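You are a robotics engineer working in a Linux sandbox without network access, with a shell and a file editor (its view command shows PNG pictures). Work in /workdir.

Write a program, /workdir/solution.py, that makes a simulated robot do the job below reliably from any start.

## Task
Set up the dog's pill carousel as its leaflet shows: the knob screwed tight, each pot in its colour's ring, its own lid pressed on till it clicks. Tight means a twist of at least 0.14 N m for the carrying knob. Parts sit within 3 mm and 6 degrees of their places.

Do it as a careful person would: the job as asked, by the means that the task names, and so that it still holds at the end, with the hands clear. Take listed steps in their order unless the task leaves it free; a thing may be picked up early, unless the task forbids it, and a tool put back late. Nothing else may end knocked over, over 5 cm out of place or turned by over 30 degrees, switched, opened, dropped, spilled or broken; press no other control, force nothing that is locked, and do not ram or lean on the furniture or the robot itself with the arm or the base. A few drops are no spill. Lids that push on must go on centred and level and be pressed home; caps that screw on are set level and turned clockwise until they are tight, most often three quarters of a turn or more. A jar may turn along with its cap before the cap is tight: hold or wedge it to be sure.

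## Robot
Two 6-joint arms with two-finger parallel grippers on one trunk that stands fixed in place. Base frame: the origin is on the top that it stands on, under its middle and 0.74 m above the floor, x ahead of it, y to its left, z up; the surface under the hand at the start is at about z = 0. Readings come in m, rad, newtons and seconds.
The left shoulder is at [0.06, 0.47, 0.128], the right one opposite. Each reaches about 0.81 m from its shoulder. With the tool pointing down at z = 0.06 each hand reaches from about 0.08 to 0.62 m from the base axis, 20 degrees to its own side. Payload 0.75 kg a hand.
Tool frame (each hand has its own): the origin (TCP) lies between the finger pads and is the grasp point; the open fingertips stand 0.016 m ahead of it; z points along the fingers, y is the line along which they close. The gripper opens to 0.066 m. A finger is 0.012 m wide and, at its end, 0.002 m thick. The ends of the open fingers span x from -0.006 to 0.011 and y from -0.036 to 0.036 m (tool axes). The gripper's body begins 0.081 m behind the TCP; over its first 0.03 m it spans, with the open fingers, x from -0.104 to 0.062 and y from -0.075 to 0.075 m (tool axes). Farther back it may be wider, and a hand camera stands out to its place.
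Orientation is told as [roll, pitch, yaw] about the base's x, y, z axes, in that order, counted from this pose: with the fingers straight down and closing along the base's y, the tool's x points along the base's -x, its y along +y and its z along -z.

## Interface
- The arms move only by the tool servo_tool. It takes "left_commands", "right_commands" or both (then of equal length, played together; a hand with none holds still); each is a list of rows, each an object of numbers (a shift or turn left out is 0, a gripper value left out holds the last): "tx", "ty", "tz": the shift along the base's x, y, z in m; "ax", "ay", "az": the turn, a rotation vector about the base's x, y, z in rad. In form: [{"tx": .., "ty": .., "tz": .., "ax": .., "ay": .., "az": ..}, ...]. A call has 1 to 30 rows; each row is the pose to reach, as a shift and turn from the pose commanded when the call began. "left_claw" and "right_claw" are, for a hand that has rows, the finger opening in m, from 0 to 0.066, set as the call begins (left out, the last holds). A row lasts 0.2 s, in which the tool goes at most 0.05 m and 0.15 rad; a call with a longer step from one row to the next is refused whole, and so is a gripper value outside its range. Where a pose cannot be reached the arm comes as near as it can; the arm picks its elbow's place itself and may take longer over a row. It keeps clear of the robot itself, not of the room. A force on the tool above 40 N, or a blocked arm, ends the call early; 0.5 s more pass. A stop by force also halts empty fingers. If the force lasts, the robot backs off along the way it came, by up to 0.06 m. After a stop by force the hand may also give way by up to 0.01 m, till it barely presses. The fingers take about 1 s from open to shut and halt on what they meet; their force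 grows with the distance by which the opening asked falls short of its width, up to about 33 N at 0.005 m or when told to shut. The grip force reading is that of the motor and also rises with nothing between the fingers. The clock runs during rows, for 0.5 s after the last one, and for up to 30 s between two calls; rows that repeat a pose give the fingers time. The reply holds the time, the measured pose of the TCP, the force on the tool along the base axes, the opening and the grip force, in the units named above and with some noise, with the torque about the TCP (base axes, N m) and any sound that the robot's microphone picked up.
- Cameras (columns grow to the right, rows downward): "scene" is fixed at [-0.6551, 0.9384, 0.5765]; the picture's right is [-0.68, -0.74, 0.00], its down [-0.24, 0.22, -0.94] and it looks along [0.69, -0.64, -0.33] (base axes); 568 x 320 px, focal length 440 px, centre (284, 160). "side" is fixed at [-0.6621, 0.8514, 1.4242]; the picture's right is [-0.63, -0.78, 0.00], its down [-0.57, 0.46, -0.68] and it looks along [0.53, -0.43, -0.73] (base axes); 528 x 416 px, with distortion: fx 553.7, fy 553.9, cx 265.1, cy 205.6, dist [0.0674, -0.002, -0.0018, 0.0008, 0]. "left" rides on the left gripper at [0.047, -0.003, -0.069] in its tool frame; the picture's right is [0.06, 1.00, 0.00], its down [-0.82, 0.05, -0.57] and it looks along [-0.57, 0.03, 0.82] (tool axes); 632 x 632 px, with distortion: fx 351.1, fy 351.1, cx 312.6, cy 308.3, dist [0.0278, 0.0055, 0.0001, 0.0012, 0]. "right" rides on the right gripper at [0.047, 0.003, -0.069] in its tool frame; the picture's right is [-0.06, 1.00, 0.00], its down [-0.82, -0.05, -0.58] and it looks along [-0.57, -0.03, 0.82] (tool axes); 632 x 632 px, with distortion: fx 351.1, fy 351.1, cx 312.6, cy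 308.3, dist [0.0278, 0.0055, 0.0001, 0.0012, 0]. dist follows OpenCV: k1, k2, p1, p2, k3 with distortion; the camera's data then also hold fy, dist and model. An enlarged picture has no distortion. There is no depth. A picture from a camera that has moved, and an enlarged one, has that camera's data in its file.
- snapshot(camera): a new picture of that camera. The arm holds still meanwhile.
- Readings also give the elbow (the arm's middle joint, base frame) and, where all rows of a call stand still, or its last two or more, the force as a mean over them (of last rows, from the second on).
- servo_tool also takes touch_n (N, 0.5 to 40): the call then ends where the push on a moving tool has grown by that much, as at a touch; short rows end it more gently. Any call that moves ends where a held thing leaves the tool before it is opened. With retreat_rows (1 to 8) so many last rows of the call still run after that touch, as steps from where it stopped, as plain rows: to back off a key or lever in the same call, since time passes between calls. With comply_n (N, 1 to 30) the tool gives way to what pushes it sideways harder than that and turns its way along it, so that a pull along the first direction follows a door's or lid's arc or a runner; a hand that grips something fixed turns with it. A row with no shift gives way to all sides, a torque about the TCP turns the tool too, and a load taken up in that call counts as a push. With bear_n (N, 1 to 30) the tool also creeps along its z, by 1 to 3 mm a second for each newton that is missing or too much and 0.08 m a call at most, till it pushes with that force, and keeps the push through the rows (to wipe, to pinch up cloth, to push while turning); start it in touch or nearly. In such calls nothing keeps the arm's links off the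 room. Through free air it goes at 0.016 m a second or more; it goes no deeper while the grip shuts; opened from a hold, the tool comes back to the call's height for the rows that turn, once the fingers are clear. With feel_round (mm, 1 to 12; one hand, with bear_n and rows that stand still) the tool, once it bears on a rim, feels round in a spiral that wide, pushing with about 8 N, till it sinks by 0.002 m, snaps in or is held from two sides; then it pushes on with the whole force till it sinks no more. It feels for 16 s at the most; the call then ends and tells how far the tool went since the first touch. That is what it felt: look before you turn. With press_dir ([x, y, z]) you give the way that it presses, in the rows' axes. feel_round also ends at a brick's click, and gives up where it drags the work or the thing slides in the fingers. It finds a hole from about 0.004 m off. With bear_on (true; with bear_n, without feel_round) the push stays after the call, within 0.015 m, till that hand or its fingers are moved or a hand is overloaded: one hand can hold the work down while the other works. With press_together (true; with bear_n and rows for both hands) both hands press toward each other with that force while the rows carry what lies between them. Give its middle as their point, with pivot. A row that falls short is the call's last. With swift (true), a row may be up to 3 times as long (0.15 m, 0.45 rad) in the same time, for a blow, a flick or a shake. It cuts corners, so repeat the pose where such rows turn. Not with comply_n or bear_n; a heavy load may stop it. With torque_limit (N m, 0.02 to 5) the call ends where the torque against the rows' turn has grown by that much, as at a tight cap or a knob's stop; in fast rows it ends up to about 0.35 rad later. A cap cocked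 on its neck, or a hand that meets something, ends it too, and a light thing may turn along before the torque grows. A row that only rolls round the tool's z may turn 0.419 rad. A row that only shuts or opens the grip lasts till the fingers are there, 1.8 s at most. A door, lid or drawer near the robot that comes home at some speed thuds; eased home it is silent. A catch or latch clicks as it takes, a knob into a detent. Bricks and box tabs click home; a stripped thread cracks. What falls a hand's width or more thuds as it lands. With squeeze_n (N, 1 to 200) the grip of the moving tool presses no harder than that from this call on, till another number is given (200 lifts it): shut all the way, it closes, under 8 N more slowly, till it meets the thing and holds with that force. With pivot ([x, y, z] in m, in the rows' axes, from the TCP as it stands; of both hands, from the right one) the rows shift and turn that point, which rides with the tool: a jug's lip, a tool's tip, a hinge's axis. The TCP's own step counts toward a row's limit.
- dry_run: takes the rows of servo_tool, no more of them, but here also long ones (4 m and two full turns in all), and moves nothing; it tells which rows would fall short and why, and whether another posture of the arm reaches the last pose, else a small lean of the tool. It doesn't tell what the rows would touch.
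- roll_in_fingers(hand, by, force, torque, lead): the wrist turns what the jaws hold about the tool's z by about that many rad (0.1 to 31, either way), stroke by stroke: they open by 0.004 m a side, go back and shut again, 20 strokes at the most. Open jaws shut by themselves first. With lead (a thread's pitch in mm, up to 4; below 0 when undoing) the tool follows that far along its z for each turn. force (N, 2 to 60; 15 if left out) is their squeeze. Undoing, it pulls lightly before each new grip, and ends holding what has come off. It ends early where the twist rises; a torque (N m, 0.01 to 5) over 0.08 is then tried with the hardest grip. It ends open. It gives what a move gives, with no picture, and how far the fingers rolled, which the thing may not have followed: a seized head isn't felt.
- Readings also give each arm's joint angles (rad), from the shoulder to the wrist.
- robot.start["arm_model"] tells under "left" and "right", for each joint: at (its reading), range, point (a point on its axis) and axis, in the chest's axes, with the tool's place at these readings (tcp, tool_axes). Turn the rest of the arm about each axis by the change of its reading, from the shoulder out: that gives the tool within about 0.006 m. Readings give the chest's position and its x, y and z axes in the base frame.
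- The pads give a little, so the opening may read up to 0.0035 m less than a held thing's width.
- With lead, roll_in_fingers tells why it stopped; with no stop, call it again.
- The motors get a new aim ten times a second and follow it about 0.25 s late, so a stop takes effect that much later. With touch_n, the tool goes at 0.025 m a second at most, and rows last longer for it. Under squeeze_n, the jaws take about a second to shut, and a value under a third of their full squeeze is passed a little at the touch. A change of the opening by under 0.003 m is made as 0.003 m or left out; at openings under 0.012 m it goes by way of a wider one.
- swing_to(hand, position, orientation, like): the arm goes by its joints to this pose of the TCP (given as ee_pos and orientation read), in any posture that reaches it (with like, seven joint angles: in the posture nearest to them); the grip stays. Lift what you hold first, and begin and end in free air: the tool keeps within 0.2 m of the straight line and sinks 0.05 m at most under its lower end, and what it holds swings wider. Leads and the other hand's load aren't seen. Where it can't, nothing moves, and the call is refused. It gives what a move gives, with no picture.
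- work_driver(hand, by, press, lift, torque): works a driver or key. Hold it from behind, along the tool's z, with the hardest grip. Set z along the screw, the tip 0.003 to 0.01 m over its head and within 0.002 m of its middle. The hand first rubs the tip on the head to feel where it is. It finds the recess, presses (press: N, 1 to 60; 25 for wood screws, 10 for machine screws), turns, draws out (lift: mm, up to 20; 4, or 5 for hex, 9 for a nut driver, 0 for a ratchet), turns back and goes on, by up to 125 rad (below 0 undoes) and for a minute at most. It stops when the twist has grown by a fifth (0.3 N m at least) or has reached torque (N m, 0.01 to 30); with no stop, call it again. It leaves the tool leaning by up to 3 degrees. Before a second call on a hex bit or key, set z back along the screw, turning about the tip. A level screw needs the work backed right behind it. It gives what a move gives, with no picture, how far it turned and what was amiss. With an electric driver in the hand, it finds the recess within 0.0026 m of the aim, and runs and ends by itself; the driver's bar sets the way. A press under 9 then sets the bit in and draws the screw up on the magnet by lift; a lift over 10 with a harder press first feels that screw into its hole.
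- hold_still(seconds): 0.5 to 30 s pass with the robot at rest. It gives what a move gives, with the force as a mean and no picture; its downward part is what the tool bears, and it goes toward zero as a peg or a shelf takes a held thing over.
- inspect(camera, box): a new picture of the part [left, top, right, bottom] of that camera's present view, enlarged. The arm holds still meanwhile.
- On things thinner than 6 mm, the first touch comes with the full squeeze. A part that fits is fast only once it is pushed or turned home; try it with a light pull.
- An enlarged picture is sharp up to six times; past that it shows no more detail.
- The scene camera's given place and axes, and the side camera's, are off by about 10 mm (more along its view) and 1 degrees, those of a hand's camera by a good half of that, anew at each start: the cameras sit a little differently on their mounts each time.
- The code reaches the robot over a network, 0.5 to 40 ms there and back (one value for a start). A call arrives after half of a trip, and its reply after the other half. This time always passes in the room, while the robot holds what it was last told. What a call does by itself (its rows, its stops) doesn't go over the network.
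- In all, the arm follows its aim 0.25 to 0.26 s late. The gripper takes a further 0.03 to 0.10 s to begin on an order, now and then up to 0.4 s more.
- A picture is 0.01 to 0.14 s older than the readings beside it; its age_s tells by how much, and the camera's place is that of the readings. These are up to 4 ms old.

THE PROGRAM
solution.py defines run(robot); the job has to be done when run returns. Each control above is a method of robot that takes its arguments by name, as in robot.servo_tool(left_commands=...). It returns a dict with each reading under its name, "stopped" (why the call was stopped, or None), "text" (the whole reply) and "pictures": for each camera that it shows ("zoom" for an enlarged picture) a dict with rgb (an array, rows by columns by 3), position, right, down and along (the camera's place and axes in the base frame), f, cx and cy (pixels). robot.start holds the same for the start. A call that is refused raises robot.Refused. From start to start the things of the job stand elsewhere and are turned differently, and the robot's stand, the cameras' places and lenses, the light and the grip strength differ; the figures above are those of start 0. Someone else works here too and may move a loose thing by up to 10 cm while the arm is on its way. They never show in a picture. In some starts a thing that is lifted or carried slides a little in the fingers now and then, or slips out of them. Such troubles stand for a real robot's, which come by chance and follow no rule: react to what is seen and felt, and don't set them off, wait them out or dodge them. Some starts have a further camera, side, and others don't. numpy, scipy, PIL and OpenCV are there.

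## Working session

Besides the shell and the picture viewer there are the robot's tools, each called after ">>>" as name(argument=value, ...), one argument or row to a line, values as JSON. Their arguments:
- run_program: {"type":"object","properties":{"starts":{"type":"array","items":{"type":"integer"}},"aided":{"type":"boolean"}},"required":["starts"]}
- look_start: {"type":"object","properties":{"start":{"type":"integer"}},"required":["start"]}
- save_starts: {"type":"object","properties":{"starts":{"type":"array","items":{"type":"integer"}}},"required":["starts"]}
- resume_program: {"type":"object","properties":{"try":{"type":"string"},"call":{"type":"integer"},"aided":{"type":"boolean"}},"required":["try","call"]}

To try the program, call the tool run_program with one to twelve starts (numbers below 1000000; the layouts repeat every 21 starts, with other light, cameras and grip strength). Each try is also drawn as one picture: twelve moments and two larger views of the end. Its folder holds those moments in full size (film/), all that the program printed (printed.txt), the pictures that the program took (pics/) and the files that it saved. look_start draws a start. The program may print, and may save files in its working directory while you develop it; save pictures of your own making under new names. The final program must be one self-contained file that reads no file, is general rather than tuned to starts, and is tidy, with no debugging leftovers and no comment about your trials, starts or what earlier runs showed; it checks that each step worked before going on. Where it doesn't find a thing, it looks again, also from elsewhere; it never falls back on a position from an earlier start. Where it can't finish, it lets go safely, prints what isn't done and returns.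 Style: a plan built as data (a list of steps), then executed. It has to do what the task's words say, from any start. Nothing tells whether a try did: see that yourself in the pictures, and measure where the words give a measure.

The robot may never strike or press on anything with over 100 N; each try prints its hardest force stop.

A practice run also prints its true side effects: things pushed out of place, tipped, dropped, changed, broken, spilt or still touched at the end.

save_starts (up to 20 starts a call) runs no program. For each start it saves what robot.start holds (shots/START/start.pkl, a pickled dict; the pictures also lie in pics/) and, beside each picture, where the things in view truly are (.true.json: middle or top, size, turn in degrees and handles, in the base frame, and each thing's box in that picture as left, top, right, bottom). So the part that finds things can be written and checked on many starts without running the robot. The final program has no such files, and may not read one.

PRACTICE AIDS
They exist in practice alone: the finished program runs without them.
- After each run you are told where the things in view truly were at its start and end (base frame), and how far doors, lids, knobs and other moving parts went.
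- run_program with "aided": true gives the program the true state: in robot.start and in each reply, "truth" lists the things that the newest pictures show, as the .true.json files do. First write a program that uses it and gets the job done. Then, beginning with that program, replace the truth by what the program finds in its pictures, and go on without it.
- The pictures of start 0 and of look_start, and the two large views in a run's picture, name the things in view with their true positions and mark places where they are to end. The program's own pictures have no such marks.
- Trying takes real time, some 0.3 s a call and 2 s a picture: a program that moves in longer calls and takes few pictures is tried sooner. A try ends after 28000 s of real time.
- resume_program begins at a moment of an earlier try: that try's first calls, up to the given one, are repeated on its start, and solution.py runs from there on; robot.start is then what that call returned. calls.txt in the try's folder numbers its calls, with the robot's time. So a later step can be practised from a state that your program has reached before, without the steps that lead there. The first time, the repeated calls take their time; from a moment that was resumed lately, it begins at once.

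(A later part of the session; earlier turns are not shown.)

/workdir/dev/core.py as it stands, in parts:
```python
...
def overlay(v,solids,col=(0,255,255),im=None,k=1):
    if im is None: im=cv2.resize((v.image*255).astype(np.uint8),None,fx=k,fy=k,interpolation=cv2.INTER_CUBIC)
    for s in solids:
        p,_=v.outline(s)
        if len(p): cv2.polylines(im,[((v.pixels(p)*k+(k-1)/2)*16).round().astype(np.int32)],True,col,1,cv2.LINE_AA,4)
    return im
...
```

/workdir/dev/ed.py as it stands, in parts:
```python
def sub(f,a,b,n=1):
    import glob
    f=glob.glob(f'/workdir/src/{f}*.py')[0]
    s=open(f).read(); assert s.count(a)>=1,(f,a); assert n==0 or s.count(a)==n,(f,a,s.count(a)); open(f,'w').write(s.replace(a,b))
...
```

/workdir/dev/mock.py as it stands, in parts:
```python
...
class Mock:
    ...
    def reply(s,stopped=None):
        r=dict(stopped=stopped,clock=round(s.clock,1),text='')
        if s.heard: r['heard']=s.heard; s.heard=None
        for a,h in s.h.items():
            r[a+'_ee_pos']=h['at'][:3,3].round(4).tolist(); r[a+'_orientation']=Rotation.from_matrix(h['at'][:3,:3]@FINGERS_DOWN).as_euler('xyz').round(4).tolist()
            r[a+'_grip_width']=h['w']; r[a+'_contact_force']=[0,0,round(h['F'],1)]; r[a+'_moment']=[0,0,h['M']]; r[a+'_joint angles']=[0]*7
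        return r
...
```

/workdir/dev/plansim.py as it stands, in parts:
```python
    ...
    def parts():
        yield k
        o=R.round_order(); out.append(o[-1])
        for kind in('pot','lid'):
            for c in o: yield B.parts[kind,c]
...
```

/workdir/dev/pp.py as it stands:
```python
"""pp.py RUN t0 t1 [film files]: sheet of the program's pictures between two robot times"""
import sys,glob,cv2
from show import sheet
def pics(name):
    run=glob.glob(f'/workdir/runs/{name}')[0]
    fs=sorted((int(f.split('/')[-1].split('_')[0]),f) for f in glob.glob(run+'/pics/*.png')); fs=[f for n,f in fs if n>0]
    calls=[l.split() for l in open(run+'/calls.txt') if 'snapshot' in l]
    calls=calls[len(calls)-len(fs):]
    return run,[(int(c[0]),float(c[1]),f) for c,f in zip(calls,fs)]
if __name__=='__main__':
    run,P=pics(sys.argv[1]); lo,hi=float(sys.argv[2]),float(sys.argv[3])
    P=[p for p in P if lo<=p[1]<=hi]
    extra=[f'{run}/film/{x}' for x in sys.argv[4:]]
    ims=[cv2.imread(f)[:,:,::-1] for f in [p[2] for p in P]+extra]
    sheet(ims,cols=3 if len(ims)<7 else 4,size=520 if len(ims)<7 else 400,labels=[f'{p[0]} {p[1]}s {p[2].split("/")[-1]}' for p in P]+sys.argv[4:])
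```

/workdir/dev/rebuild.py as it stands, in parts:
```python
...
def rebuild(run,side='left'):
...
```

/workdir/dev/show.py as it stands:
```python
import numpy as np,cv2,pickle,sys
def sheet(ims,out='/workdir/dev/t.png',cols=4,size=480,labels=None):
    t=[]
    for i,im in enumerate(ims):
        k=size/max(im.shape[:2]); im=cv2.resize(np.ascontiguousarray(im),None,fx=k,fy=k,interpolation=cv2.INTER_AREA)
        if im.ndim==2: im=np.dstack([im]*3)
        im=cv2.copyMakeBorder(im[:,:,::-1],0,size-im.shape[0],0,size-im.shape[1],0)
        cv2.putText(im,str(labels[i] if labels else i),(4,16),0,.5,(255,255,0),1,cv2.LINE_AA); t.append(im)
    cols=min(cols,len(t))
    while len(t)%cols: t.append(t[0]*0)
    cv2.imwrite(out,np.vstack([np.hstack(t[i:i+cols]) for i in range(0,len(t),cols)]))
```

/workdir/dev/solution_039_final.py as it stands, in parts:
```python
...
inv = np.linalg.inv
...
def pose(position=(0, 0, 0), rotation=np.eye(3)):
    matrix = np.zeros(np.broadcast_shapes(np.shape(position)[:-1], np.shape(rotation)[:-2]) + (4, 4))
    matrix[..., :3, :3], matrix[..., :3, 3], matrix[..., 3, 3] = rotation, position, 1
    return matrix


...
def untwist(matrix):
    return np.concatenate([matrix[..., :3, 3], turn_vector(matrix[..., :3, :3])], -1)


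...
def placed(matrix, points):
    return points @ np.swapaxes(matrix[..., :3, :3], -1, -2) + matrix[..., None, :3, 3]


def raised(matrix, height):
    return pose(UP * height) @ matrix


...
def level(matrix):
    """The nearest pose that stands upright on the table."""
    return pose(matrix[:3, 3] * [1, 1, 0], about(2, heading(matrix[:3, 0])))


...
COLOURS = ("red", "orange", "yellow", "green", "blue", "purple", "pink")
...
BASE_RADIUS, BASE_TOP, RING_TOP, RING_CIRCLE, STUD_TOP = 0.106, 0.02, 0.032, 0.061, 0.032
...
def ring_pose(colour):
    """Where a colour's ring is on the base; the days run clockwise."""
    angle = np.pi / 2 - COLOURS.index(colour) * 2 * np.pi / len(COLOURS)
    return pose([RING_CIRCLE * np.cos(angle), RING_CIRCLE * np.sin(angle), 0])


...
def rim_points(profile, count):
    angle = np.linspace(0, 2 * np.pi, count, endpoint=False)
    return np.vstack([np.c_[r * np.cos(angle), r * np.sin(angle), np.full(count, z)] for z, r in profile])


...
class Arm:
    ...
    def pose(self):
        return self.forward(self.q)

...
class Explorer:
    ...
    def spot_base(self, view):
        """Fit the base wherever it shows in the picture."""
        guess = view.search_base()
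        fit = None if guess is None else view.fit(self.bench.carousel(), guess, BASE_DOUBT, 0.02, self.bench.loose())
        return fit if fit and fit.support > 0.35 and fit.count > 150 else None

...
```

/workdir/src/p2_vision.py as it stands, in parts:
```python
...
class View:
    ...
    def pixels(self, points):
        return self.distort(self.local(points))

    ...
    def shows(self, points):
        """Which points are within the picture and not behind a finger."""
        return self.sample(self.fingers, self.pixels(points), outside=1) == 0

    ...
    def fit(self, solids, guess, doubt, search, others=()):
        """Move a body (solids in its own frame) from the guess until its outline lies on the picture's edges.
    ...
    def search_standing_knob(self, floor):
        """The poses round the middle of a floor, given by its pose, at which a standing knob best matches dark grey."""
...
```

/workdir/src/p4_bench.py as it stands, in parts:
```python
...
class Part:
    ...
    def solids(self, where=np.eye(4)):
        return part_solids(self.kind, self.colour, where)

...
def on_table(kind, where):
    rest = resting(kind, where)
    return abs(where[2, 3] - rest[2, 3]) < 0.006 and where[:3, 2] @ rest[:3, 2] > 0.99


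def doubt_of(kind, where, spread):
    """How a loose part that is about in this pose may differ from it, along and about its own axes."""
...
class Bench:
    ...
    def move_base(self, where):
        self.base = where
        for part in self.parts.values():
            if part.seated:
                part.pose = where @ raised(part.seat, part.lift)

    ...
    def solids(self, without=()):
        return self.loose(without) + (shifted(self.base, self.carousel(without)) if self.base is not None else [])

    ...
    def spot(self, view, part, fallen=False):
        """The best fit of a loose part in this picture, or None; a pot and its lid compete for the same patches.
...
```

```bash
cd /workdir/dev && cat c138c.py; echo ------; cat c138b.py; echo ------; cat rebuild.py; echo -----; cat core.py; echo ----; cat inject.py; ls ../runs | tail -30
```

```text
from rebuild import *
from show import sheet
R,arm,view,P=rebuild('039_start138','right')
B=R.bench; k=B.parts['knob','grey']; arm.reply=dict(arm.reply); arm.reply['right_grip_width']=0.066
f=R.spot_base(view(219)); B.move_base(level(f.pose))
for c in (63,65,67,69,71,73):
    v=view(c)
    for p in B.parts.values():
        if p.kind!='knob' and p.pose is None:
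            f=B.spot(v,p); p.pose=f.pose if f else None
ims=[]
for c in [207,209]+[c for c,t,f in P if 219<=c<=404 and 'right' in f]:
    v=view(c); t=time.time()
    G=list(v.search_standing_knob(raised(B.base,BASE_TOP)))
    F=[v.fit(k.solids(),g,doubt_of('knob',g,0.01),0.008,B.solids([k])) for g in G]
    f=B.spot(v,k,fallen=True)
    if c<240 or f: print(c,[((inv(B.base)@g)[:2,3]*1000).round(0).tolist()+[round(float(x.support),2)] for g,x in zip(G,F)],'|',f and (((inv(B.base)@f.pose)[:3,3]*1000).round(0),f.pose[:3,2].round(2),round(float(f.support),2),int(f.count)))
    if c in (207,209,219,223,225) or (f and abs(f.pose[2,2])<0.9 and len(ims)<9):
        im=overlay(v,k.solids(G[0]) if G else []); 
        if f: overlay(v,k.solids(f.pose),(255,0,255),im)
        ims.append((im,str(c)))
sheet([i for i,_ in ims],cols=3,size=520,labels=[l for _,l in ims])
------
from c138 import *
from show import sheet
ims=[]
for c in (136,138,140,150,158):
    v=view(c); g=v.tool@hand
    im=overlay(v,k.solids(g),k=3)
    best=max((v.fit(k.solids(),v.tool@pose(PAD,about(1,a))@pose(-PAD+[0,0,dz])@hand,2*HELD_DOUBT,0.004) for a in np.arange(-0.9,0.91,0.15) for dz in (-0.008,0,0.008)),key=lambda f:f.support)
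    print(c,round(best.support,2),(untwist(inv(g)@best.pose)*1000).round(0))
    overlay(v,k.solids(best.pose),(255,0,255),im,k=3)
    ims.append(im[150:1100,450:1400])
sheet(ims,cols=3,size=520,labels=['136','138','140','150','158'])
------
"""rebuild a rough job state for a run of the final build (no states.pkl): calibrate from its first pictures"""
from core import *
import pp, core
core.log=lambda *a:None
def rebuild(run,side='left'):
    n=startof(run); R=Job(Replay(n%21)); arm=R.arms[side=='right']
    P=pp.pics(run)[1]; sightings=[]
    for c,t,f in [p for p in P if side in p[2]][:12]:
        arm.robot.pic=loadpic(f); v=arm.look(); fit=R.spot_base(v)
        if fit:
            sightings.append(sighting(v,fit)); s=solve_errors(arm,sightings); arm.errors=s.errors; R.bench.move_base(s.base)
    arm.calibrated=True
    def view(call):
        arm.robot.pic=loadpic(next(f for c,t,f in P if c==call)); return arm.look()
    return R,arm,view,P
-----
import glob,pickle,time,os
_log=[None]
def log(*a):
    if os.path.basename(os.getcwd()) in('dev','workdir'): print(*a); return
    if _log[0] is None: _log[0]=open('out.txt','w')
    print(*a,file=_log[0],flush=True)
for _f in sorted(glob.glob('/workdir/src/p*.py')): exec(compile(open(_f).read(),_f,'exec'))
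_log0=log; exec(open('/workdir/dev/hooks.py').read())
if os.path.basename(os.getcwd()) in('dev','workdir'): log=_log0; _calls[0]=-1
np.set_printoptions(linewidth=200,suppress=True)
import json
def loadpic(f):
    p=json.load(open(f[:-4]+'.json')); p['rgb']=cv2.imread(f)[:,:,::-1].copy(); return p
class Replay:
    def __init__(s,n): s.start=pickle.load(open(f'/workdir/shots/{n}/start.pkl','rb')) if os.path.exists(f'/workdir/shots/{n}') else None
    def snapshot(s,camera): return {'pictures':{camera:s.pic}}
def overlay(v,solids,col=(0,255,255),im=None,k=1):
    if im is None: im=cv2.resize((v.image*255).astype(np.uint8),None,fx=k,fy=k,interpolation=cv2.INTER_CUBIC)
    for s in solids:
        p,_=v.outline(s)
        if len(p): cv2.polylines(im,[((v.pixels(p)*k+(k-1)/2)*16).round().astype(np.int32)],True,col,1,cv2.LINE_AA,4)
    return im
def states(run):
    out=[]
    with open(f'/workdir/runs/{run}/states.pkl','rb') as f:
        while True:
            try: out.append(pickle.load(f))
            except Exception: return out
def startof(run): return int(run.split('start')[1].split('_')[0])
def job_at(run,s):
    R=Job(Replay(startof(run) if startof(run)<100 else startof(run)%21)); _restore(R,s)
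    return R
def picfile(run,call):
    import pp
    return next(f for n,t,f in pp.pics(run)[1] if n==call)
def replay(run,call):
    """(job, arm, view) as they were at the picture of that call"""
    n,side,s=next(x for x in states(run) if x[0]==call and x[1] in('left','right'))
    R=job_at(run,s); arm=R.arms[side=='right']; arm.robot.pic=loadpic(picfile(run,call))
    return R,arm,arm.look()
def rep(arm,tag=''):
    r=arm.reply; s=arm.side
    log(' ',tag,'t',r['clock'],'p',(arm.pose[:3,3]*1000).round(1),'F',r[s+'_contact_force'],'M',r[s+'_moment'],'w',arm.width,r['stopped'],r.get('heard'))
def resumed(robot,run,call):
    """rebuild the controller at a resumed moment (a STEP line's call number)"""
    s=[x for x in states(run) if x[0]==call][-1][2]
    R=job_at(run,s); _calls[0]=0; _jobs[:]=[R]
    for a in R.arms: a.robot=_Counted(robot); a.reply=robot.start if a.side+'_ee_pos' in robot.start else a.reply
    return R
----
# dev only: let the load go in mid-carry, to exercise the recovery
import zlib as _zlib
_play, _dropped, _rng = Arm.play, {}, []
_CHANCE, _MOST = dict(knob=0.4, pot=0.25, lid=0.25), dict(knob=1, pot=2, lid=2)
def _faulty(self, commands):
    if not _rng: _rng.append(np.random.default_rng(_zlib.crc32(self.robot.start['pictures']['left']['rgb'].tobytes())))
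    g, p = _rng[0], self.load
    far = norm((self.forward(np.asarray(commands)[-1]) - self.forward(self.command))[:2, 3]) > 0.06
    if p is not None and far and len(commands) > 5 and self.holding and _dropped.get(p.kind, 0) < _MOST[p.kind] and g.random() < _CHANCE[p.kind]:
        _dropped[p.kind] = _dropped.get(p.kind, 0) + 1
        k = int(g.integers(0, min(4, len(commands) - 3) if g.random() < 0.65 else len(commands) - 3))
        if k: _play(self, commands[:k])
        log('>>> drop', p, (self.pose @ self.in_hand)[:3, 3].round(3), (self.pose @ self.in_hand)[:3, 2].round(2))
        rows = [self.command]
        for c in commands[k:k + 3]: rows.extend(self.spaced(np.array([rows[-1], c]), 0.045)[1:])
        self.servo(rows[1:], **{self.side + '_claw': min(self.width + 0.008, OPEN)})
        self.servo([self.command] * 3, **{self.side + '_claw': 0.0})
        raise Trouble('the held thing left the tool')
    _play(self, commands)
Arm.play = _faulty
037_start132
037_start133
037_start134
037_start135
037_start136
037_start137
038_start0
038_start1
038_start12
038_start13
038_start137
038_start18
038_start19
038_start20
038_start3
038_start5
038_start7
038_start8
039_start138
039_start139
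039_start140
039_start141
039_start142
039_start143
039_start144
039_start145
039_start146
039_start147
039_start148
039_start149
```

```bash
cd /workdir && cat src/p3_arm.py; cat dev/build.py
```

```text
# ------------------------------------------------------------------------------ the arms

ROW_KEYS = ("tx", "ty", "tz", "ax", "ay", "az")
MOST_ROWS = 30
MOST_BIAS = 0.05
FRICTION = np.array([0.003, 0.01, 0.006, 0.001, 0.001, 0.002])
FINEST = np.array([0.0008, 0.0008, 0.001, 0.002, 0.002, 0.004])
# Joint ranges used in planning, and the angles that no path may pass.
# Shoulder and elbow are counted from the stretched, upright arm.
JOINT_LOW = np.array([-2.9, -1.2, 0.22, -2.2, 0.25, -2.95])
JOINT_HIGH = np.array([2.9, 1.38, 2.82, 2.2, 2.14, 2.95])
JOINT_END = np.array([3.0, 1.4, 2.88, 3.0, 2.165, 3.0])
JOINT_STIFFNESS = np.array([430, 430, 150, 55, 55, 25])
# An arm's errors: six joint offsets, the camera's shift and turn on its mount, three sag factors.
ERROR_MEAN = np.r_[np.zeros(12), 0.005, 0.005, 0.004]
ERROR_DOUBT = np.r_[0.025, 0.012, 0.015, 0.04, 0.04, 0.04,
                    0.004, 0.004, 0.008, 0.008, 0.008, 0.008,
                    0.008, 0.004, 0.003]


class Arm:
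    """One arm. Poses and joint angles are true ones, corrected for the arm's errors, unless called read."""

    def __init__(self, robot, side):
        self.robot, self.side, self.reply = robot, side, robot.start
        model = robot.start["arm_model"][side]
        shoulder, elbow, wrist = (np.array(model["point"][k]) for k in (1, 3, 5))
        self.shoulder = shoulder + robot.start["chest position"]
        self.lengths = norm(elbow - shoulder), norm(wrist - elbow), norm(model["tcp"] - wrist)
        self.inward = -np.sign(self.shoulder[1])
        self.guard = Solid(pose(self.shoulder * [1, 1, 0] + [0.004, 0, 0]), [(-0.1, 0.111), (0.08, 0.111)], None)
        self.mount = inv(self.read_pose()) @ camera_pose(robot.start["pictures"][side])
        self.errors = ERROR_MEAN.copy()
        self.calibrated = False
        self.opening = OPEN
        self.load = self.in_hand = self.span = None
        self.heard = ""
        self.command, self.adrift = self.read_q, True
        # A joint rests off its command by a bias, give or take a band for its friction in the way it last went.
        self.bias, self.band, self.way = np.zeros(6), FRICTION, np.zeros(6)

    # ---- kinematics

    @staticmethod
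    def links(q):
        """Axes of the upper arm, forearm, wrist and tool; the z axis of each points along it."""
        upper = about(2, q[..., 0]) @ about(1, q[..., 1])
        fore = upper @ about(1, q[..., 2])
        wrist = fore @ about(2, q[..., 3]) @ about(1, q[..., 4])
        return upper, fore, wrist, wrist @ about(2, q[..., 5])

    def forward(self, q):
        upper, fore, _, tool = self.links(q)
        reach = sum(link[..., 2] * size for link, size in zip((upper, fore, tool), self.lengths))
        return pose(self.shoulder + reach, tool)

    def inverse(self, tool):
        """Joint angles for tool poses, with the elbow up; a pose too far away gives a stretched elbow."""
        upper, fore, hand = self.lengths
        wrist = tool[..., :3, 3] - tool[..., :3, 2] * hand - self.shoulder
        waist = np.arctan2(wrist[..., 1], wrist[..., 0])
        elbow = np.arccos(np.clip(((wrist ** 2).sum(-1) - upper ** 2 - fore ** 2) / (2 * upper * fore), -1, 0.985))
        shoulder = (np.arctan2(np.hypot(wrist[..., 0], wrist[..., 1]), wrist[..., 2])
                    - np.arctan2(fore * np.sin(elbow), upper + fore * np.cos(elbow)))
        rest = np.swapaxes(about(2, waist) @ about(1, shoulder + elbow), -1, -2) @ tool[..., :3, :3]
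        return np.stack([waist, shoulder, elbow, np.arctan2(rest[..., 1, 2], rest[..., 0, 2]),
                         np.arccos(np.clip(rest[..., 2, 2], -1, 1)), np.arctan2(rest[..., 2, 1], -rest[..., 2, 0])], -1)

    def reaches(self, tool):
        q = self.inverse(tool) - self.errors[:6]
        return ((q > JOINT_LOW) & (q < JOINT_HIGH)).all(-1)

    def guard_gap(self, tools, points):
        """How far these points of the hand stay from the zone round the arm's foot that the robot will not enter."""
        return distance_to(self.guard, placed(self.forward(self.inverse(tools) - self.errors[:6]), points)).min(-1)

    def correction(self, q, errors):
        """What has to be added to joint readings: their offsets and the sag under the arm's weight."""
        upper, fore, wrist, tool = self.links(q)
        hand = np.cross(tool[..., 2], -UP)
        sag = np.zeros(q.shape)
        sag[..., 2] = errors[12] * ((np.cross(fore[..., 2], -UP) + 0.2 * hand) * upper[..., 1]).sum(-1)
        sag[..., 3] = errors[13] * (hand * fore[..., 2]).sum(-1)
        sag[..., 4] = errors[14] * (hand * wrist[..., 1]).sum(-1)
        return errors[:6] + sag

    def lead(self, q, way=0):
        """How far commands have to lead the joints: for the arm's weight, and for friction in the way they go."""
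        forearm = np.sin(q[..., 1] + q[..., 2])
        lever = self.lengths[0] * np.sin(q[..., 1]) + self.lengths[1] * forearm
        lead = np.zeros(q.shape) + self.band * way
        lead[..., 1] = (2.5 * lead[..., 1] - 0.044) * lever
        lead[..., 2] -= 0.011 * forearm
        return lead + self.bias

    def true_camera(self, read_q, errors):
        return self.forward(read_q + self.correction(read_q, errors)) @ self.mount @ twist(errors[6:12])

    def read_pose(self):
        rotation = Rotation.from_euler("xyz", self.reply[f"{self.side}_orientation"]).as_matrix()
        return pose(self.reply[f"{self.side}_ee_pos"], rotation @ FINGERS_DOWN)

    @property
    def read_q(self):
        return self.inverse(self.read_pose())

    @property
    def q(self):
        return self.read_q + self.correction(self.read_q, self.errors)

    @property
    def poise(self):
        """The command that would hold the arm where it is, with no push."""
        return self.read_q + self.lead(self.read_q)

    @property
    def pose(self):
        return self.forward(self.q)

    @property
    def camera(self):
        """The camera's pose in the tool frame."""
        return self.mount @ twist(self.errors[6:12])

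    @property
    def width(self):
        return self.reply[f"{self.side}_grip_width"]

    @property
    def holding(self):
        return self.load is not None and self.width > self.span - 0.007

    @property
    def torque(self):
        """The twist about the upright that the hand meets."""
        return self.reply[f"{self.side}_moment"][2]

    def tips_at(self, point):
        """The tool pose, turned as it is now, that has the fingertips at a point."""
        return pose(point, self.pose[:3, :3]) @ pose(-TIP)

    # ---- looking

    def look(self):
        """A picture from this hand, with the fingers masked; view.tool is the tool's pose at that moment."""
        view = View(self.robot.snapshot(camera=self.side)["pictures"][self.side])
        view.read_q = self.inverse(view.pose @ inv(self.mount))
        view.pose = self.true_camera(view.read_q, self.errors)
        view.tool = view.pose @ inv(self.camera)
        if self.load:
            self.load.pose = view.tool @ self.in_hand
        depths = np.linspace(FINGER[0][0], FINGER[-1][0], 12)
        fingers = [placed(view.tool, finger_points(self.width, side, depths)) for side in (1, -1)]
        view.fingers = view.shadow(fingers, 4 if self.calibrated else 12)
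        log('  pic', _dump(None, self.side))
        return view

    # ---- moving

    def note(self, reply):
        self.reply = reply
        self.heard += f" {reply.get('heard', '')}"

    def servo(self, commands, **options):
        """Play a list of joint commands in one call. Returns why it ended early, or None."""
        rows = steps(self.forward(self.command), self.forward(np.asarray(commands)))
        options[f"{self.side}_commands"] = [dict(zip(ROW_KEYS, map(float, row))) for row in rows]
        self.note(self.robot.servo_tool(**options))
        stopped = self.reply["stopped"] or next((why for key, why in self.reply.items() if "out of reach" in key), None)
        self.command = commands[-1]
        if stopped or "bear_n" in options:
            self.command, self.adrift = self.poise, True
        if self.reply.get('heard') or stopped: log('  !!', self.side, self.reply['clock'], self.reply.get('heard'), str(stopped)[:110], self.read_q.round(2))
        return stopped

    def spaced(self, path, step):
        """Evenly spaced joint positions along a path, at most step (m) and three times that (rad) apart."""
        fine = np.vstack([np.linspace(a, b, 8, endpoint=False) for a, b in zip(path, path[1:])] + [path[-1:]])
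        tools = self.forward(fine)
        moves = untwist(inv(tools[:-1]) @ tools[1:])
        length = np.r_[0, np.cumsum(np.maximum(norm(moves[:, :3], axis=1), norm(moves[:, 3:], axis=1) / 3) + 1e-9)]
        marks = np.linspace(0, length[-1], int(np.ceil(length[-1] / step)) + 1)
        return np.stack([np.interp(marks, length, joint) for joint in fine.T], -1)

    def follow(self, path, step=0.032, free=True):
        """Go through true joint positions, leading each joint by its friction in the way it has to go.

        A move that ends in free air shows how far the joints fall short, and the leads are adjusted by that.
        """
        self.anchor()
        path = np.clip(path - self.correction(path, self.errors), -JOINT_END, JOINT_END)
        path = self.spaced(np.vstack([self.read_q, path]), step)
        ways, last, way = [], path[0], np.zeros(6)
        for q in path[1:]:
            moving = np.abs(q - last) > FINEST
            way, last = np.where(moving, np.sign(q - last), way), np.where(moving, q, last)
            ways.append(way)
        commands = path[1:] + self.lead(path[1:], np.array(ways))
        self.play(np.vstack([commands, commands[-1:]]))
        if free:
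            short = path[-1] - self.read_q
            turned = (way * self.way < 0) & (np.abs(path[-1] - path[0]).max() < 0.05)
            self.band = np.clip(self.band + turned * np.clip(0.2 * (way * short - 0.001), -0.002, 0.001), 0, 0.015)
            unexplained = self.command - self.read_q - self.lead(path[-1], way)
            self.bias = np.clip(self.bias + 0.75 * unexplained, -MOST_BIAS, MOST_BIAS)
            if np.abs(self.bias).max() > 0.025: log('  bias', self.bias.round(3))
        self.way = np.where(way != 0, way, self.way)

    def play(self, commands):
        """Send joint commands in as many calls as they need, with no row longer than is allowed."""
        rows = [self.command]
        for command in commands:
            rows.extend(self.spaced(np.array([rows[-1], command]), 0.045)[1:])
        for first in range(1, len(rows), MOST_ROWS):
            stopped = self.servo(rows[first:first + MOST_ROWS])
            if stopped:
                raise Trouble(f"the {self.side} arm was stopped: {stopped}")

    def anchor(self):
        """After a stop the robot's command is not known, so command the present pose outright."""
        if self.adrift:
            command = self.poise
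            goal = self.forward(command)
            angles = Rotation.from_matrix(goal[:3, :3] @ FINGERS_DOWN).as_euler("xyz")
            with suppress(self.robot.Refused):
                self.note(self.robot.swing_to(hand=self.side, like=self.reply[f"{self.side}_joint angles"],
                                              position=goal[:3, 3].tolist(), orientation=angles.tolist()))
                self.command, self.adrift = command, False
            log('  anchor', self.adrift, self.reply.get('stopped'), ((self.poise - command) * 1000).round(1))

    def miss(self, goal):
        """How far the fingertips are from where they are to be; height counts less, a turn with a lever of 5 cm."""
        error = steps(goal @ pose(TIP), (self.pose @ pose(TIP))[None])[0]
        return max(norm(error[:3] * [1, 1, 0.5]), 0.05 * norm(error[3:5]))

    def settle(self, goal, within, tries=6):
        """Correct the tool's pose in free air until it is that near the goal.

        It always arrives from above, so that friction acts alike each time and the joints are free to go on down.
        """
        for _ in range(tries):
            if self.miss(goal) < within and self.way[1] > 0:
                return
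            self.follow(self.inverse(np.array([raised(goal, 0.018), goal])), 0.006)
            log('    settle', ((self.pose - goal)[:3, 3] * 1000).round(1), round(self.miss(goal) * 1000, 1))

    def slide(self, goal, step=0.01, free=True):
        """Move the tool along a straight line."""
        start = self.pose
        shift, rotation = goal[:3, 3] - start[:3, 3], turn_vector(goal[:3, :3] @ start[:3, :3].T)
        shares = np.linspace(0, 1, 3 + int(norm(shift) / 0.01 + norm(rotation) / 0.05))[1:, None]
        tools = pose(start[:3, 3] + shares * shift, turn(shares * rotation) @ start[:3, :3])
        self.follow(self.inverse(tools), step, free)

    def press(self, force):
        """Bear straight down on what the tool touches, by leading each joint for the torque that it lacks."""
        felt = np.r_[self.reply[f"{self.side}_contact_force"], self.reply[f"{self.side}_moment"]]
        levers = steps(self.forward(self.read_q), self.forward(self.read_q + 1e-5 * np.eye(6))) / 1e-5
        change = levers @ (felt - [0, 0, force, 0, 0, 0]) / JOINT_STIFFNESS
        self.play(self.command + np.outer([0.5, 1, 1], change))

    def sink(self, force):
        """Bear down until the tool goes no deeper."""
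        for _ in range(6):
            before = self.pose[2, 3]
            self.press(force)
            if before - self.pose[2, 3] < 0.0006:
                return

    def feel_in(self):
        """Feel round on a rim until the held thing drops in."""
        self.servo([self.command] * 4, bear_n=12, feel_round=4, press_dir=[0, 0, -1])

    def lower_to_touch(self):
        """Creep down until something is met."""
        self.servo([self.command] * 15, bear_n=5, press_dir=[0, 0, -1])

    def relax(self):
        """Stop pushing, but stay in touch."""
        self.anchor()
        self.play([self.inverse(raised(self.forward(self.poise), -0.0007))] * 2)

    def claw(self, opening, **options):
        """Set the fingers' opening, with the arm at rest, and wait until they are there."""
        if abs(opening - self.opening) > 0.001:
            self.opening = float(opening)
            self.servo([self.command] * 4, **{f"{self.side}_claw": self.opening}, **options)

    def grip(self, span):
        """Shut the fingers; tells whether they met something of that width."""
        self.claw(0, squeeze_n=200)
        self.span = span
        return abs(self.width - span + 0.0015) < 0.004


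Solution = namedtuple("Solution", "cost errors base breaks misfit")


def solve_errors(arm, sightings):
    """The arm's errors that best explain its sightings of the base, each (read joints, base as seen, weights).

    The base may have been moved between two sightings, so breaks in the series are tried as well.
    """
    joints, seen, weights = (np.array(column) for column in zip(*sightings))

    def solve(breaks, errors):
        period = np.searchsorted(sorted(breaks), np.arange(len(seen)), side="right")
        found = arm.true_camera(joints, errors) @ seen
        rough = np.array([found[period == k][0] for k in range(len(breaks) + 1)])
        start = np.r_[errors, np.c_[rough[:, :2, 3], np.arctan2(rough[:, 1, 0], rough[:, 0, 0])].ravel()]

        def bases(x):
            flat = x[len(errors):].reshape(-1, 3)
            return pose(flat * [1, 1, 0], about(2, flat[:, 2]))

        def misfit(x):
            gaps = untwist(inv(arm.true_camera(joints, x[:len(errors)]) @ seen) @ bases(x)[period])
            return np.r_[(weights @ gaps[..., None]).ravel(), (x[:len(errors)] - ERROR_MEAN) / ERROR_DOUBT]

        fit = least_squares(misfit, start, x_scale=0.01, loss="soft_l1", f_scale=2, max_nfev=30)
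        cost = fit.cost + 15 * len(breaks)
        return Solution(cost, fit.x[:len(errors)], bases(fit.x)[-1], breaks, np.mean(fit.fun ** 2))

    best = solve([], arm.errors)
    while best.misfit > 3 and len(best.breaks) < min(2, len(seen) - 1):
        other = cheapest(solve(best.breaks + [k], ERROR_MEAN) for k in range(1, len(seen)) if k not in best.breaks)
        if other.cost >= best.cost:
            break
        best = other
    return best


def sighting(view, fit):
    """What solve_errors needs to know about one fit of the base."""
    spread = inv(fit.information + np.eye(6)) + np.diag([2e-4] * 3 + [1e-3] * 3) ** 2
    return view.read_q, inv(view.pose) @ fit.pose, np.linalg.cholesky(inv(spread)).T


"""build.py [final]: concatenate src into solution.py; the dev build keeps the log lines"""
import glob,re,sys,ast
final='final' in sys.argv
text='\n\n\n'.join(open(f).read().strip('\n') for f in sorted(glob.glob('/workdir/src/p*.py')))+'\n'
if final:
    text=''.join(l for l in text.splitlines(True) if not re.search(r'(^|\W)log\(',l))
else:
    text+='\n\n'+open('/workdir/dev/hooks.py').read()
if 'inject' in sys.argv: text+='\n\n'+open('/workdir/dev/inject.py').read()
ast.parse(text)
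open('/workdir/solution.py','w').write(text)
print(len(text.splitlines()),'lines; longest',max(map(len,text.splitlines())))
```

```bash
cd /workdir/dev && cat > c138d.py <<'EOF'
from rebuild import *
from show import sheet
R,arm,view,P=rebuild('039_start138','right')
B=R.bench; k=B.parts['knob','grey']; arm.reply=dict(arm.reply); arm.reply['right_grip_width']=0.066
f=R.spot_base(view(219)); B.move_base(level(f.pose))
ims=[]
for c in [207,209]+[c for c,t,f in P if 219<=c<=404 and 'right' in f]:
    v=view(c); t=time.time()
    if not v.shows(placed(B.base,np.array([[0,0,0.05]]))).all(): continue
    fb=R.spot_base(v)
    G=[B.base@pose(s) for s in rim_points([(BASE_TOP,0.02)],12)]
    F=[v.fit(k.solids(),g,doubt_of('knob',g,0.01),0.008,B.solids([k])) for g in G]
    f=max(F,key=lambda f:f.support)
    print(c,round(time.time()-t,1),fb and (untwist(inv(B.base)@fb.pose)*1000).round(0),((inv(B.base)@f.pose)[:3,3]*1000).round(0),f.pose[:3,2].round(2),round(float(f.support),2),int(f.count),sorted(round(float(x.support),2) for x in F)[::-1][:5])
    if len(ims)<9:
        im=overlay(v,k.solids(f.pose),k=2); x,y=(v.pixels(placed(B.base,np.array([[0,0,0.05]])))[0]*2).astype(int)
        im=np.pad(im,((260,260),(260,260),(0,0)))[y:y+520,x:x+520]
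        ims.append((im,str(c)))
sheet([i for i,_ in ims],cols=3,size=520,labels=[l for _,l in ims])
EOF
OMP_NUM_THREADS=1 python c138d.py 2>&1 | tail -50
```

```text
207 0.4 [-0. -0. -0. -3. -1.  1.] [ 11. -14.  19.] [-0.06 -0.04  1.  ] 0.48 142 [0.48, 0.45, 0.28, 0.21, 0.2]
209 0.5 [-0. -0.  0. -3. -2.  1.] [ 19. -16.  19.] [-0.03  0.06  1.  ] 0.53 173 [0.53, 0.49, 0.24, 0.24, 0.22]
219 0.3 [ 0.  0.  0. -3.  1.  0.] [ 18. -13.  13.] [-0.06  0.05  1.  ] 0.34 67 [0.34, 0.3, 0.23, 0.21, 0.21]
221 0.3 [ 0.  0.  0. -2.  0. -0.] [ 18. -13.  16.] [-0.04 -0.    1.  ] 0.43 68 [0.43, 0.32, 0.27, 0.25, 0.24]
223 0.3 [ 0. -1.  0. -5. -4.  2.] [ 16. -14.  19.] [-0.06  0.03  1.  ] 0.51 92 [0.51, 0.49, 0.23, 0.22, 0.22]
225 0.3 [-0. -1.  0. -8.  0.  1.] [  7. -18.  15.] [ 0.02 -0.08  1.  ] 0.54 70 [0.54, 0.51, 0.31, 0.29, 0.21]
255 0.3 [-0. -1.  1. -7.  1.  3.] [ 14. -14.  21.] [-0.06 -0.01  1.  ] 0.41 93 [0.41, 0.35, 0.26, 0.25, 0.22]
257 0.3 [ 0. -1.  0. -7. -0.  2.] [  6. -14.  23.] [-0.07 -0.12  0.99] 0.34 86 [0.34, 0.33, 0.26, 0.23, 0.22]
259 0.3 [-0. -0.  0. -8. -1. -1.] [ 10. -19.  18.] [ 0.02 -0.06  1.  ] 0.6 65 [0.6, 0.28, 0.24, 0.21, 0.2]
262 0.3 [-1. -1. -0. -7.  4.  0.] [  9. -19.  19.] [ 0.01 -0.07  1.  ] 0.54 69 [0.54, 0.45, 0.28, 0.24, 0.21]
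270 0.3 [ 1. -1.  1. -4.  1. -0.] [ 14. -17.  18.] [0.   0.01 1.  ] 0.58 50 [0.58, 0.41, 0.26, 0.24, 0.24]
272 0.3 [-0. -1. -0. -6.  4.  2.] [ 16. -19.  21.] [0.03 0.04 1.  ] 0.32 69 [0.32, 0.31, 0.17, 0.17, 0.16]
292 0.3 [ 0. -1.  0. -8. -0.  2.] [ 19. -15.  25.] [-0.02  0.09  1.  ] 0.39 93 [0.39, 0.29, 0.29, 0.28, 0.27]
294 0.3 [-0. -1.  1. -7.  0.  2.] [ 14. -18.  20.] [-0.    0.01  1.  ] 0.32 90 [0.32, 0.25, 0.22, 0.22, 0.21]
296 0.3 [ -0.  -1.   0. -10.  -1.  -1.] [ 11. -20.  17.] [ 0.03 -0.05  1.  ] 0.56 61 [0.56, 0.47, 0.22, 0.19, 0.18]
299 0.3 [-1. -1. -0. -7.  4. -0.] [ 10. -19.  18.] [ 0.02 -0.06  1.  ] 0.49 65 [0.49, 0.32, 0.27, 0.19, 0.19]
307 0.3 [-0. -1.  0. -7.  1.  1.] [  6. -16.  14.] [-0.02 -0.09  1.  ] 0.51 71 [0.51, 0.39, 0.33, 0.27, 0.19]
317 0.3 [-0. -1.  0. -7.  2.  1.] [  2. -12.  17.] [-0.08 -0.14  0.99] 0.47 81 [0.47, 0.46, 0.31, 0.29, 0.24]
329 0.3 [-0. -1.  0. -7. -0.  2.] [ 17. -15.  22.] [-0.04  0.03  1.  ] 0.45 89 [0.45, 0.34, 0.26, 0.24, 0.22]
339 0.3 [-0. -1.  0. -8.  1.  1.] [  2. -12.  17.] [-0.07 -0.15  0.99] 0.44 81 [0.44, 0.41, 0.28, 0.27, 0.25]
351 0.3 [ 0. -1.  1. -7. -2.  1.] [ 16. -15.  21.] [-0.04  0.02  1.  ] 0.52 90 [0.52, 0.5, 0.25, 0.22, 0.21]
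353 0.2 [  2.  -0.   1. -10.  -3.   3.] [ 13. -19.  17.] [ 0.   -0.01  1.  ] 0.74 23 [0.74, 0.4, 0.27, 0.23, 0.2]
361 0.3 [-1. -1.  0. -6.  2.  2.] [  6. -15.  17.] [-0.02 -0.1   0.99] 0.4 82 [0.4, 0.3, 0.3, 0.23, 0.2]
374 0.3 [ 0. -1.  0. -7. -1.  1.] [ 15. -15.  20.] [-0.05  0.01  1.  ] 0.49 89 [0.49, 0.49, 0.28, 0.2, 0.19]
376 0.2 [ 3. -0.  0. -9. -3.  4.] [ 12. -17.  15.] [-0.13  0.1   0.99] 0.5 26 [0.5, 0.35, 0.32, 0.25, 0.19]
384 0.3 [-1. -1.  1. -3.  1. -0.] [ 15. -14.  18.] [-0.06  0.02  1.  ] 0.44 88 [0.44, 0.43, 0.31, 0.17, 0.16]
394 0.3 [ 0. -1.  0. -7. -0.  2.] [  5. -17.  25.] [-0.01 -0.13  0.99] 0.37 86 [0.37, 0.35, 0.23, 0.22, 0.22]
399 0.3 [ -5.  -1.  -3.  -7.   5. -37.] [ 13. -20.  18.] [0.01 0.03 1.  ] 0.79 34 [0.79, 0.7, 0.22, 0.2, 0.19]
404 0.3 [ 0. -1.  0. -6. -3.  2.] [ 20. -12.  28.] [-0.03 -0.02  1.  ] 0.57 90 [0.57, 0.49, 0.28, 0.22, 0.22]
```

View /workdir/dev/t.png

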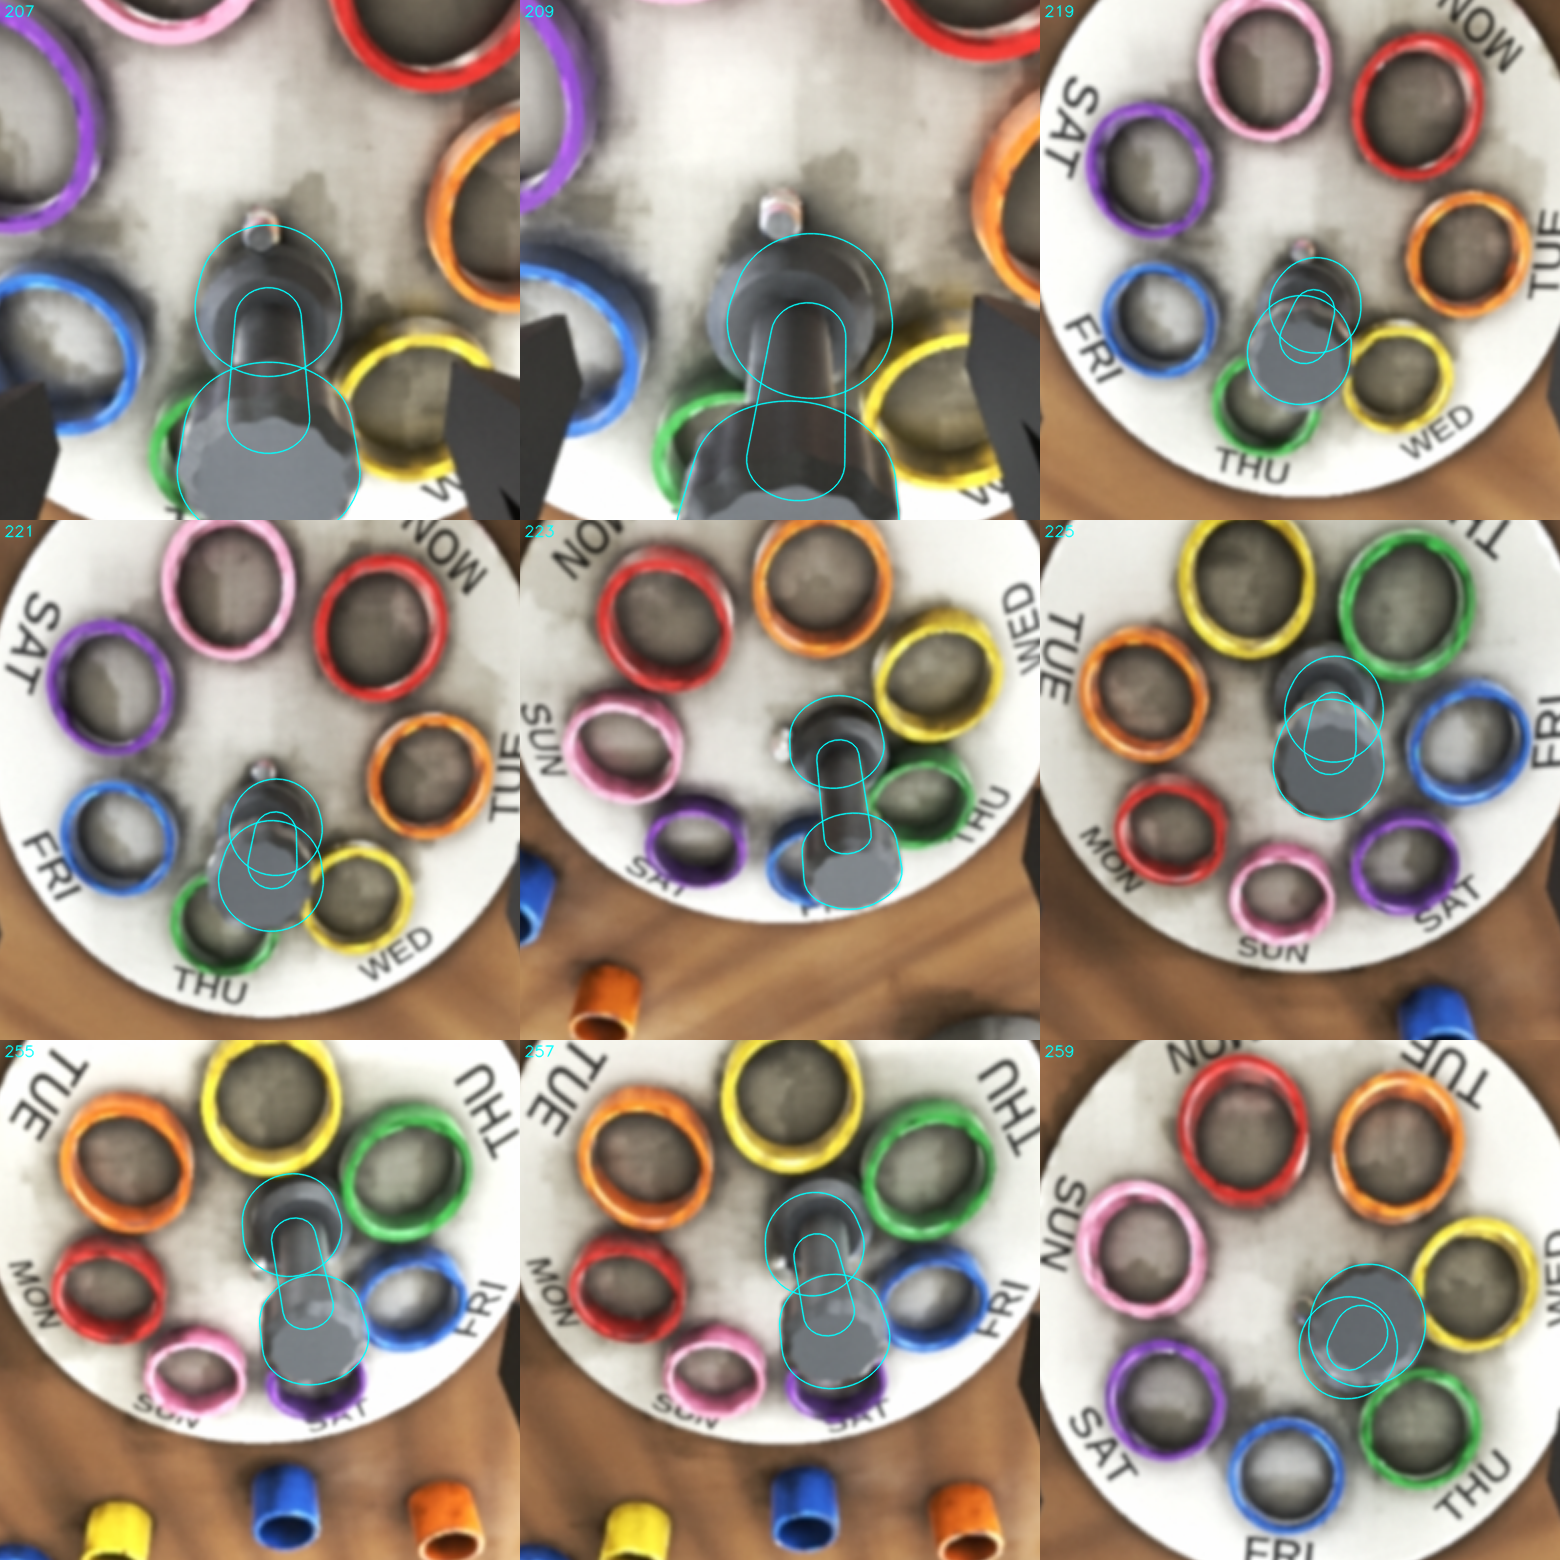

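```bash
cd /workdir/dev && cp ../src_bak_038/p2_vision.py ../src/p2_vision.py && cat ed.py && python - <<'EOF'
from ed import sub
sub('p4','''        for floor in (BASE_TOP, RING_TOP) if kind == "knob" else ():
            yield from view.search_standing_knob(raised(self.base, floor))
''','''        if kind == "knob":
            yield from self.base @ pose(rim_points([(BASE_TOP, 0.021)], 14))
            yield from (self.base @ raised(ring_pose(colour), BASE_TOP) for colour in COLOURS)
''')
sub('p4','''    if not on_table(kind, where):
        return [spread, spread, spread, 25 * spread, 25 * spread, 1e-4]
    if abs(where[2, 2]) > 0.7:
        return [spread, spread, 0.0007, 0.004, 0.004, 1e-4]
    return [0.0007, spread, spread, 25 * spread, 0.004, 1e-4]
''','''    if abs(where[2, 2]) > 0.7 and (kind == "knob" or on_table(kind, where)):
        return [spread, spread, 0.0007, 0.004, 0.004, 1e-4]
    if on_table(kind, where):
        return [0.0007, spread, spread, 25 * spread, 0.004, 1e-4]
    return [spread, spread, spread, 25 * spread, 25 * spread, 1e-4]
''')
EOF
sed -i 's/rim_points(\[(BASE_TOP,0.02)\],12)/rim_points([(BASE_TOP,0.021)],14)/' c138d.py
cat >> c138d.py <<'EOF'
for c in [207,209]+[c for c,t,f in P if 219<=c<=404 and 'right' in f]:
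    v=view(c); t=time.time(); f=B.spot(v,k,fallen=True)
    if f: print('spot',c,round(time.time()-t,1),((inv(B.base)@f.pose)[:3,3]*1000).round(0),f.pose[:3,2].round(2),round(float(f.support),2),int(f.count))
EOF
OMP_NUM_THREADS=1 python c138d.py 2>&1 | tail -80
```

```text
def sub(f,a,b,n=1):
    import glob
    f=glob.glob(f'/workdir/src/{f}*.py')[0]
    s=open(f).read(); assert s.count(a)>=1,(f,a); assert n==0 or s.count(a)==n,(f,a,s.count(a)); open(f,'w').write(s.replace(a,b))
def between(f,a,b,new):
    """replace from the start of a up to (not including) b"""
    import glob
    f=glob.glob(f'/workdir/src/{f}*.py')[0]
    s=open(f).read(); assert s.count(a)==1,(f,a,s.count(a)); i=s.index(a); j=len(s) if b is None else s.index(b,i+1); open(f,'w').write(s[:i]+new+s[j:])
207 0.5 [-0. -0. -0. -3. -1.  1.] [ 14. -18.  20.] [ 0. -0.  1.] 0.36 133 [0.36, 0.18, 0.17, 0.16, 0.16]
209 0.5 [-0. -0.  0. -3. -2.  1.] [ 15. -18.  19.] [0. 0. 1.] 0.44 174 [0.44, 0.43, 0.42, 0.18, 0.17]
219 0.4 [ 0.  0.  0. -3.  1.  0.] [ 16. -13.  20.] [0. 0. 1.] 0.24 67 [0.24, 0.18, 0.18, 0.14, 0.14]
221 0.4 [ 0.  0.  0. -2.  0. -0.] [ 17. -13.  20.] [-0.  0.  1.] 0.3 67 [0.3, 0.21, 0.19, 0.17, 0.15]
223 0.4 [ 0. -1.  0. -5. -4.  2.] [ 15. -18.  20.] [ 0. -0.  1.] 0.48 87 [0.48, 0.46, 0.22, 0.21, 0.19]
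225 0.4 [-0. -1.  0. -8.  0.  1.] [ 15. -18.  20.] [ 0. -0.  1.] 0.37 72 [0.37, 0.22, 0.19, 0.17, 0.17]
255 0.4 [-0. -1.  1. -7.  1.  3.] [ 14. -18.  20.] [-0.  0.  1.] 0.3 88 [0.3, 0.23, 0.22, 0.21, 0.18]
257 0.4 [ 0. -1.  0. -7. -0.  2.] [ 14. -18.  20.] [-0.  0.  1.] 0.32 88 [0.32, 0.31, 0.25, 0.22, 0.19]
259 0.4 [-0. -0.  0. -8. -1. -1.] [ 14. -18.  20.] [ 0. -0.  1.] 0.47 62 [0.47, 0.31, 0.16, 0.15, 0.13]
262 0.4 [-1. -1. -0. -7.  4.  0.] [ 14. -18.  20.] [ 0. -0.  1.] 0.37 62 [0.37, 0.29, 0.18, 0.17, 0.16]
270 0.3 [ 1. -1.  1. -4.  1. -0.] [ 15. -18.  20.] [-0.  0.  1.] 0.57 49 [0.57, 0.29, 0.25, 0.21, 0.2]
272 0.3 [-0. -1. -0. -6.  4.  2.] [ 15. -18.  20.] [0. 0. 1.] 0.43 67 [0.43, 0.25, 0.16, 0.15, 0.11]
292 0.4 [ 0. -1.  0. -8. -0.  2.] [ 14. -18.  20.] [-0. -0.  1.] 0.3 87 [0.3, 0.29, 0.21, 0.19, 0.17]
294 0.4 [-0. -1.  1. -7.  0.  2.] [ 14. -18.  20.] [-0.  0.  1.] 0.32 90 [0.32, 0.22, 0.2, 0.18, 0.17]
296 0.4 [ -0.  -1.   0. -10.  -1.  -1.] [ 14. -18.  20.] [ 0. -0.  1.] 0.44 59 [0.44, 0.26, 0.18, 0.16, 0.14]
299 0.4 [-1. -1. -0. -7.  4. -0.] [ 13. -18.  20.] [ 0. -0.  1.] 0.37 62 [0.37, 0.29, 0.19, 0.14, 0.13]
307 0.4 [-0. -1.  0. -7.  1.  1.] [ 14. -18.  20.] [0. 0. 1.] 0.33 72 [0.33, 0.25, 0.24, 0.23, 0.21]
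317 0.4 [-0. -1.  0. -7.  2.  1.] [ 14. -18.  20.] [0. 0. 1.] 0.42 86 [0.42, 0.25, 0.2, 0.2, 0.15]
329 0.4 [-0. -1.  0. -7. -0.  2.] [ 14. -18.  20.] [-0. -0.  1.] 0.33 90 [0.33, 0.24, 0.23, 0.18, 0.17]
339 0.4 [-0. -1.  0. -8.  1.  1.] [ 15. -18.  20.] [0. 0. 1.] 0.36 89 [0.36, 0.21, 0.2, 0.15, 0.15]
351 0.4 [ 0. -1.  1. -7. -2.  1.] [ 15. -18.  20.] [-0.  0.  1.] 0.5 84 [0.5, 0.49, 0.21, 0.19, 0.17]
353 0.2 [  2.  -0.   1. -10.  -3.   3.] [ 16. -17.  20.] [0. 0. 1.] 0.7 23 [0.7, 0.4, 0.19, 0.19, 0.17]
361 0.4 [-1. -1.  0. -6.  2.  2.] [ 14. -17.  20.] [0. 0. 1.] 0.42 86 [0.42, 0.24, 0.2, 0.17, 0.17]
374 0.4 [ 0. -1.  0. -7. -1.  1.] [ 15. -18.  20.] [-0.  0.  1.] 0.47 85 [0.47, 0.46, 0.22, 0.17, 0.16]
376 0.2 [ 3. -0.  0. -9. -3.  4.] [ 17. -17.  20.] [0. 0. 1.] 0.62 24 [0.62, 0.32, 0.24, 0.21, 0.19]
384 0.4 [-1. -1.  1. -3.  1. -0.] [ 14. -18.  20.] [-0. -0.  1.] 0.26 85 [0.26, 0.25, 0.22, 0.2, 0.19]
394 0.4 [ 0. -1.  0. -7. -0.  2.] [ 14. -18.  20.] [-0.  0.  1.] 0.31 89 [0.31, 0.18, 0.18, 0.18, 0.15]
399 0.3 [ -5.  -1.  -3.  -7.   5. -37.] [ 18. -18.  20.] [0. 0. 1.] 0.74 34 [0.74, 0.71, 0.55, 0.22, 0.19]
404 0.4 [ 0. -1.  0. -6. -3.  2.] [ 15. -18.  20.] [-0.  0.  1.] 0.51 86 [0.51, 0.5, 0.2, 0.2, 0.17]
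spot 270 2.8 [ 15. -18.  20.] [-0.  0.  1.] 0.57 49
spot 303 1.3 [380. 114.  79.] [ 0. -0. -1.] 0.76 46
spot 309 1.1 [378. 127.  -0.] [0. 0. 1.] 0.68 57
spot 321 1.0 [385. 127.   0.] [ 0. -0.  1.] 0.64 56
spot 331 1.2 [385. 119.   0.] [-0. -0.  1.] 0.53 57
spot 343 1.4 [387. 126.   0.] [ 0. -0.  1.] 0.68 59
spot 353 1.8 [377. 124.   0.] [0. 0. 1.] 0.72 57
spot 365 1.2 [386. 125.   0.] [-0. -0.  1.] 0.82 56
spot 376 1.9 [378. 124.   0.] [-0.  0.  1.] 0.68 56
spot 404 1.7 [ 15. -18.  20.] [-0.  0.  1.] 0.51 86
```

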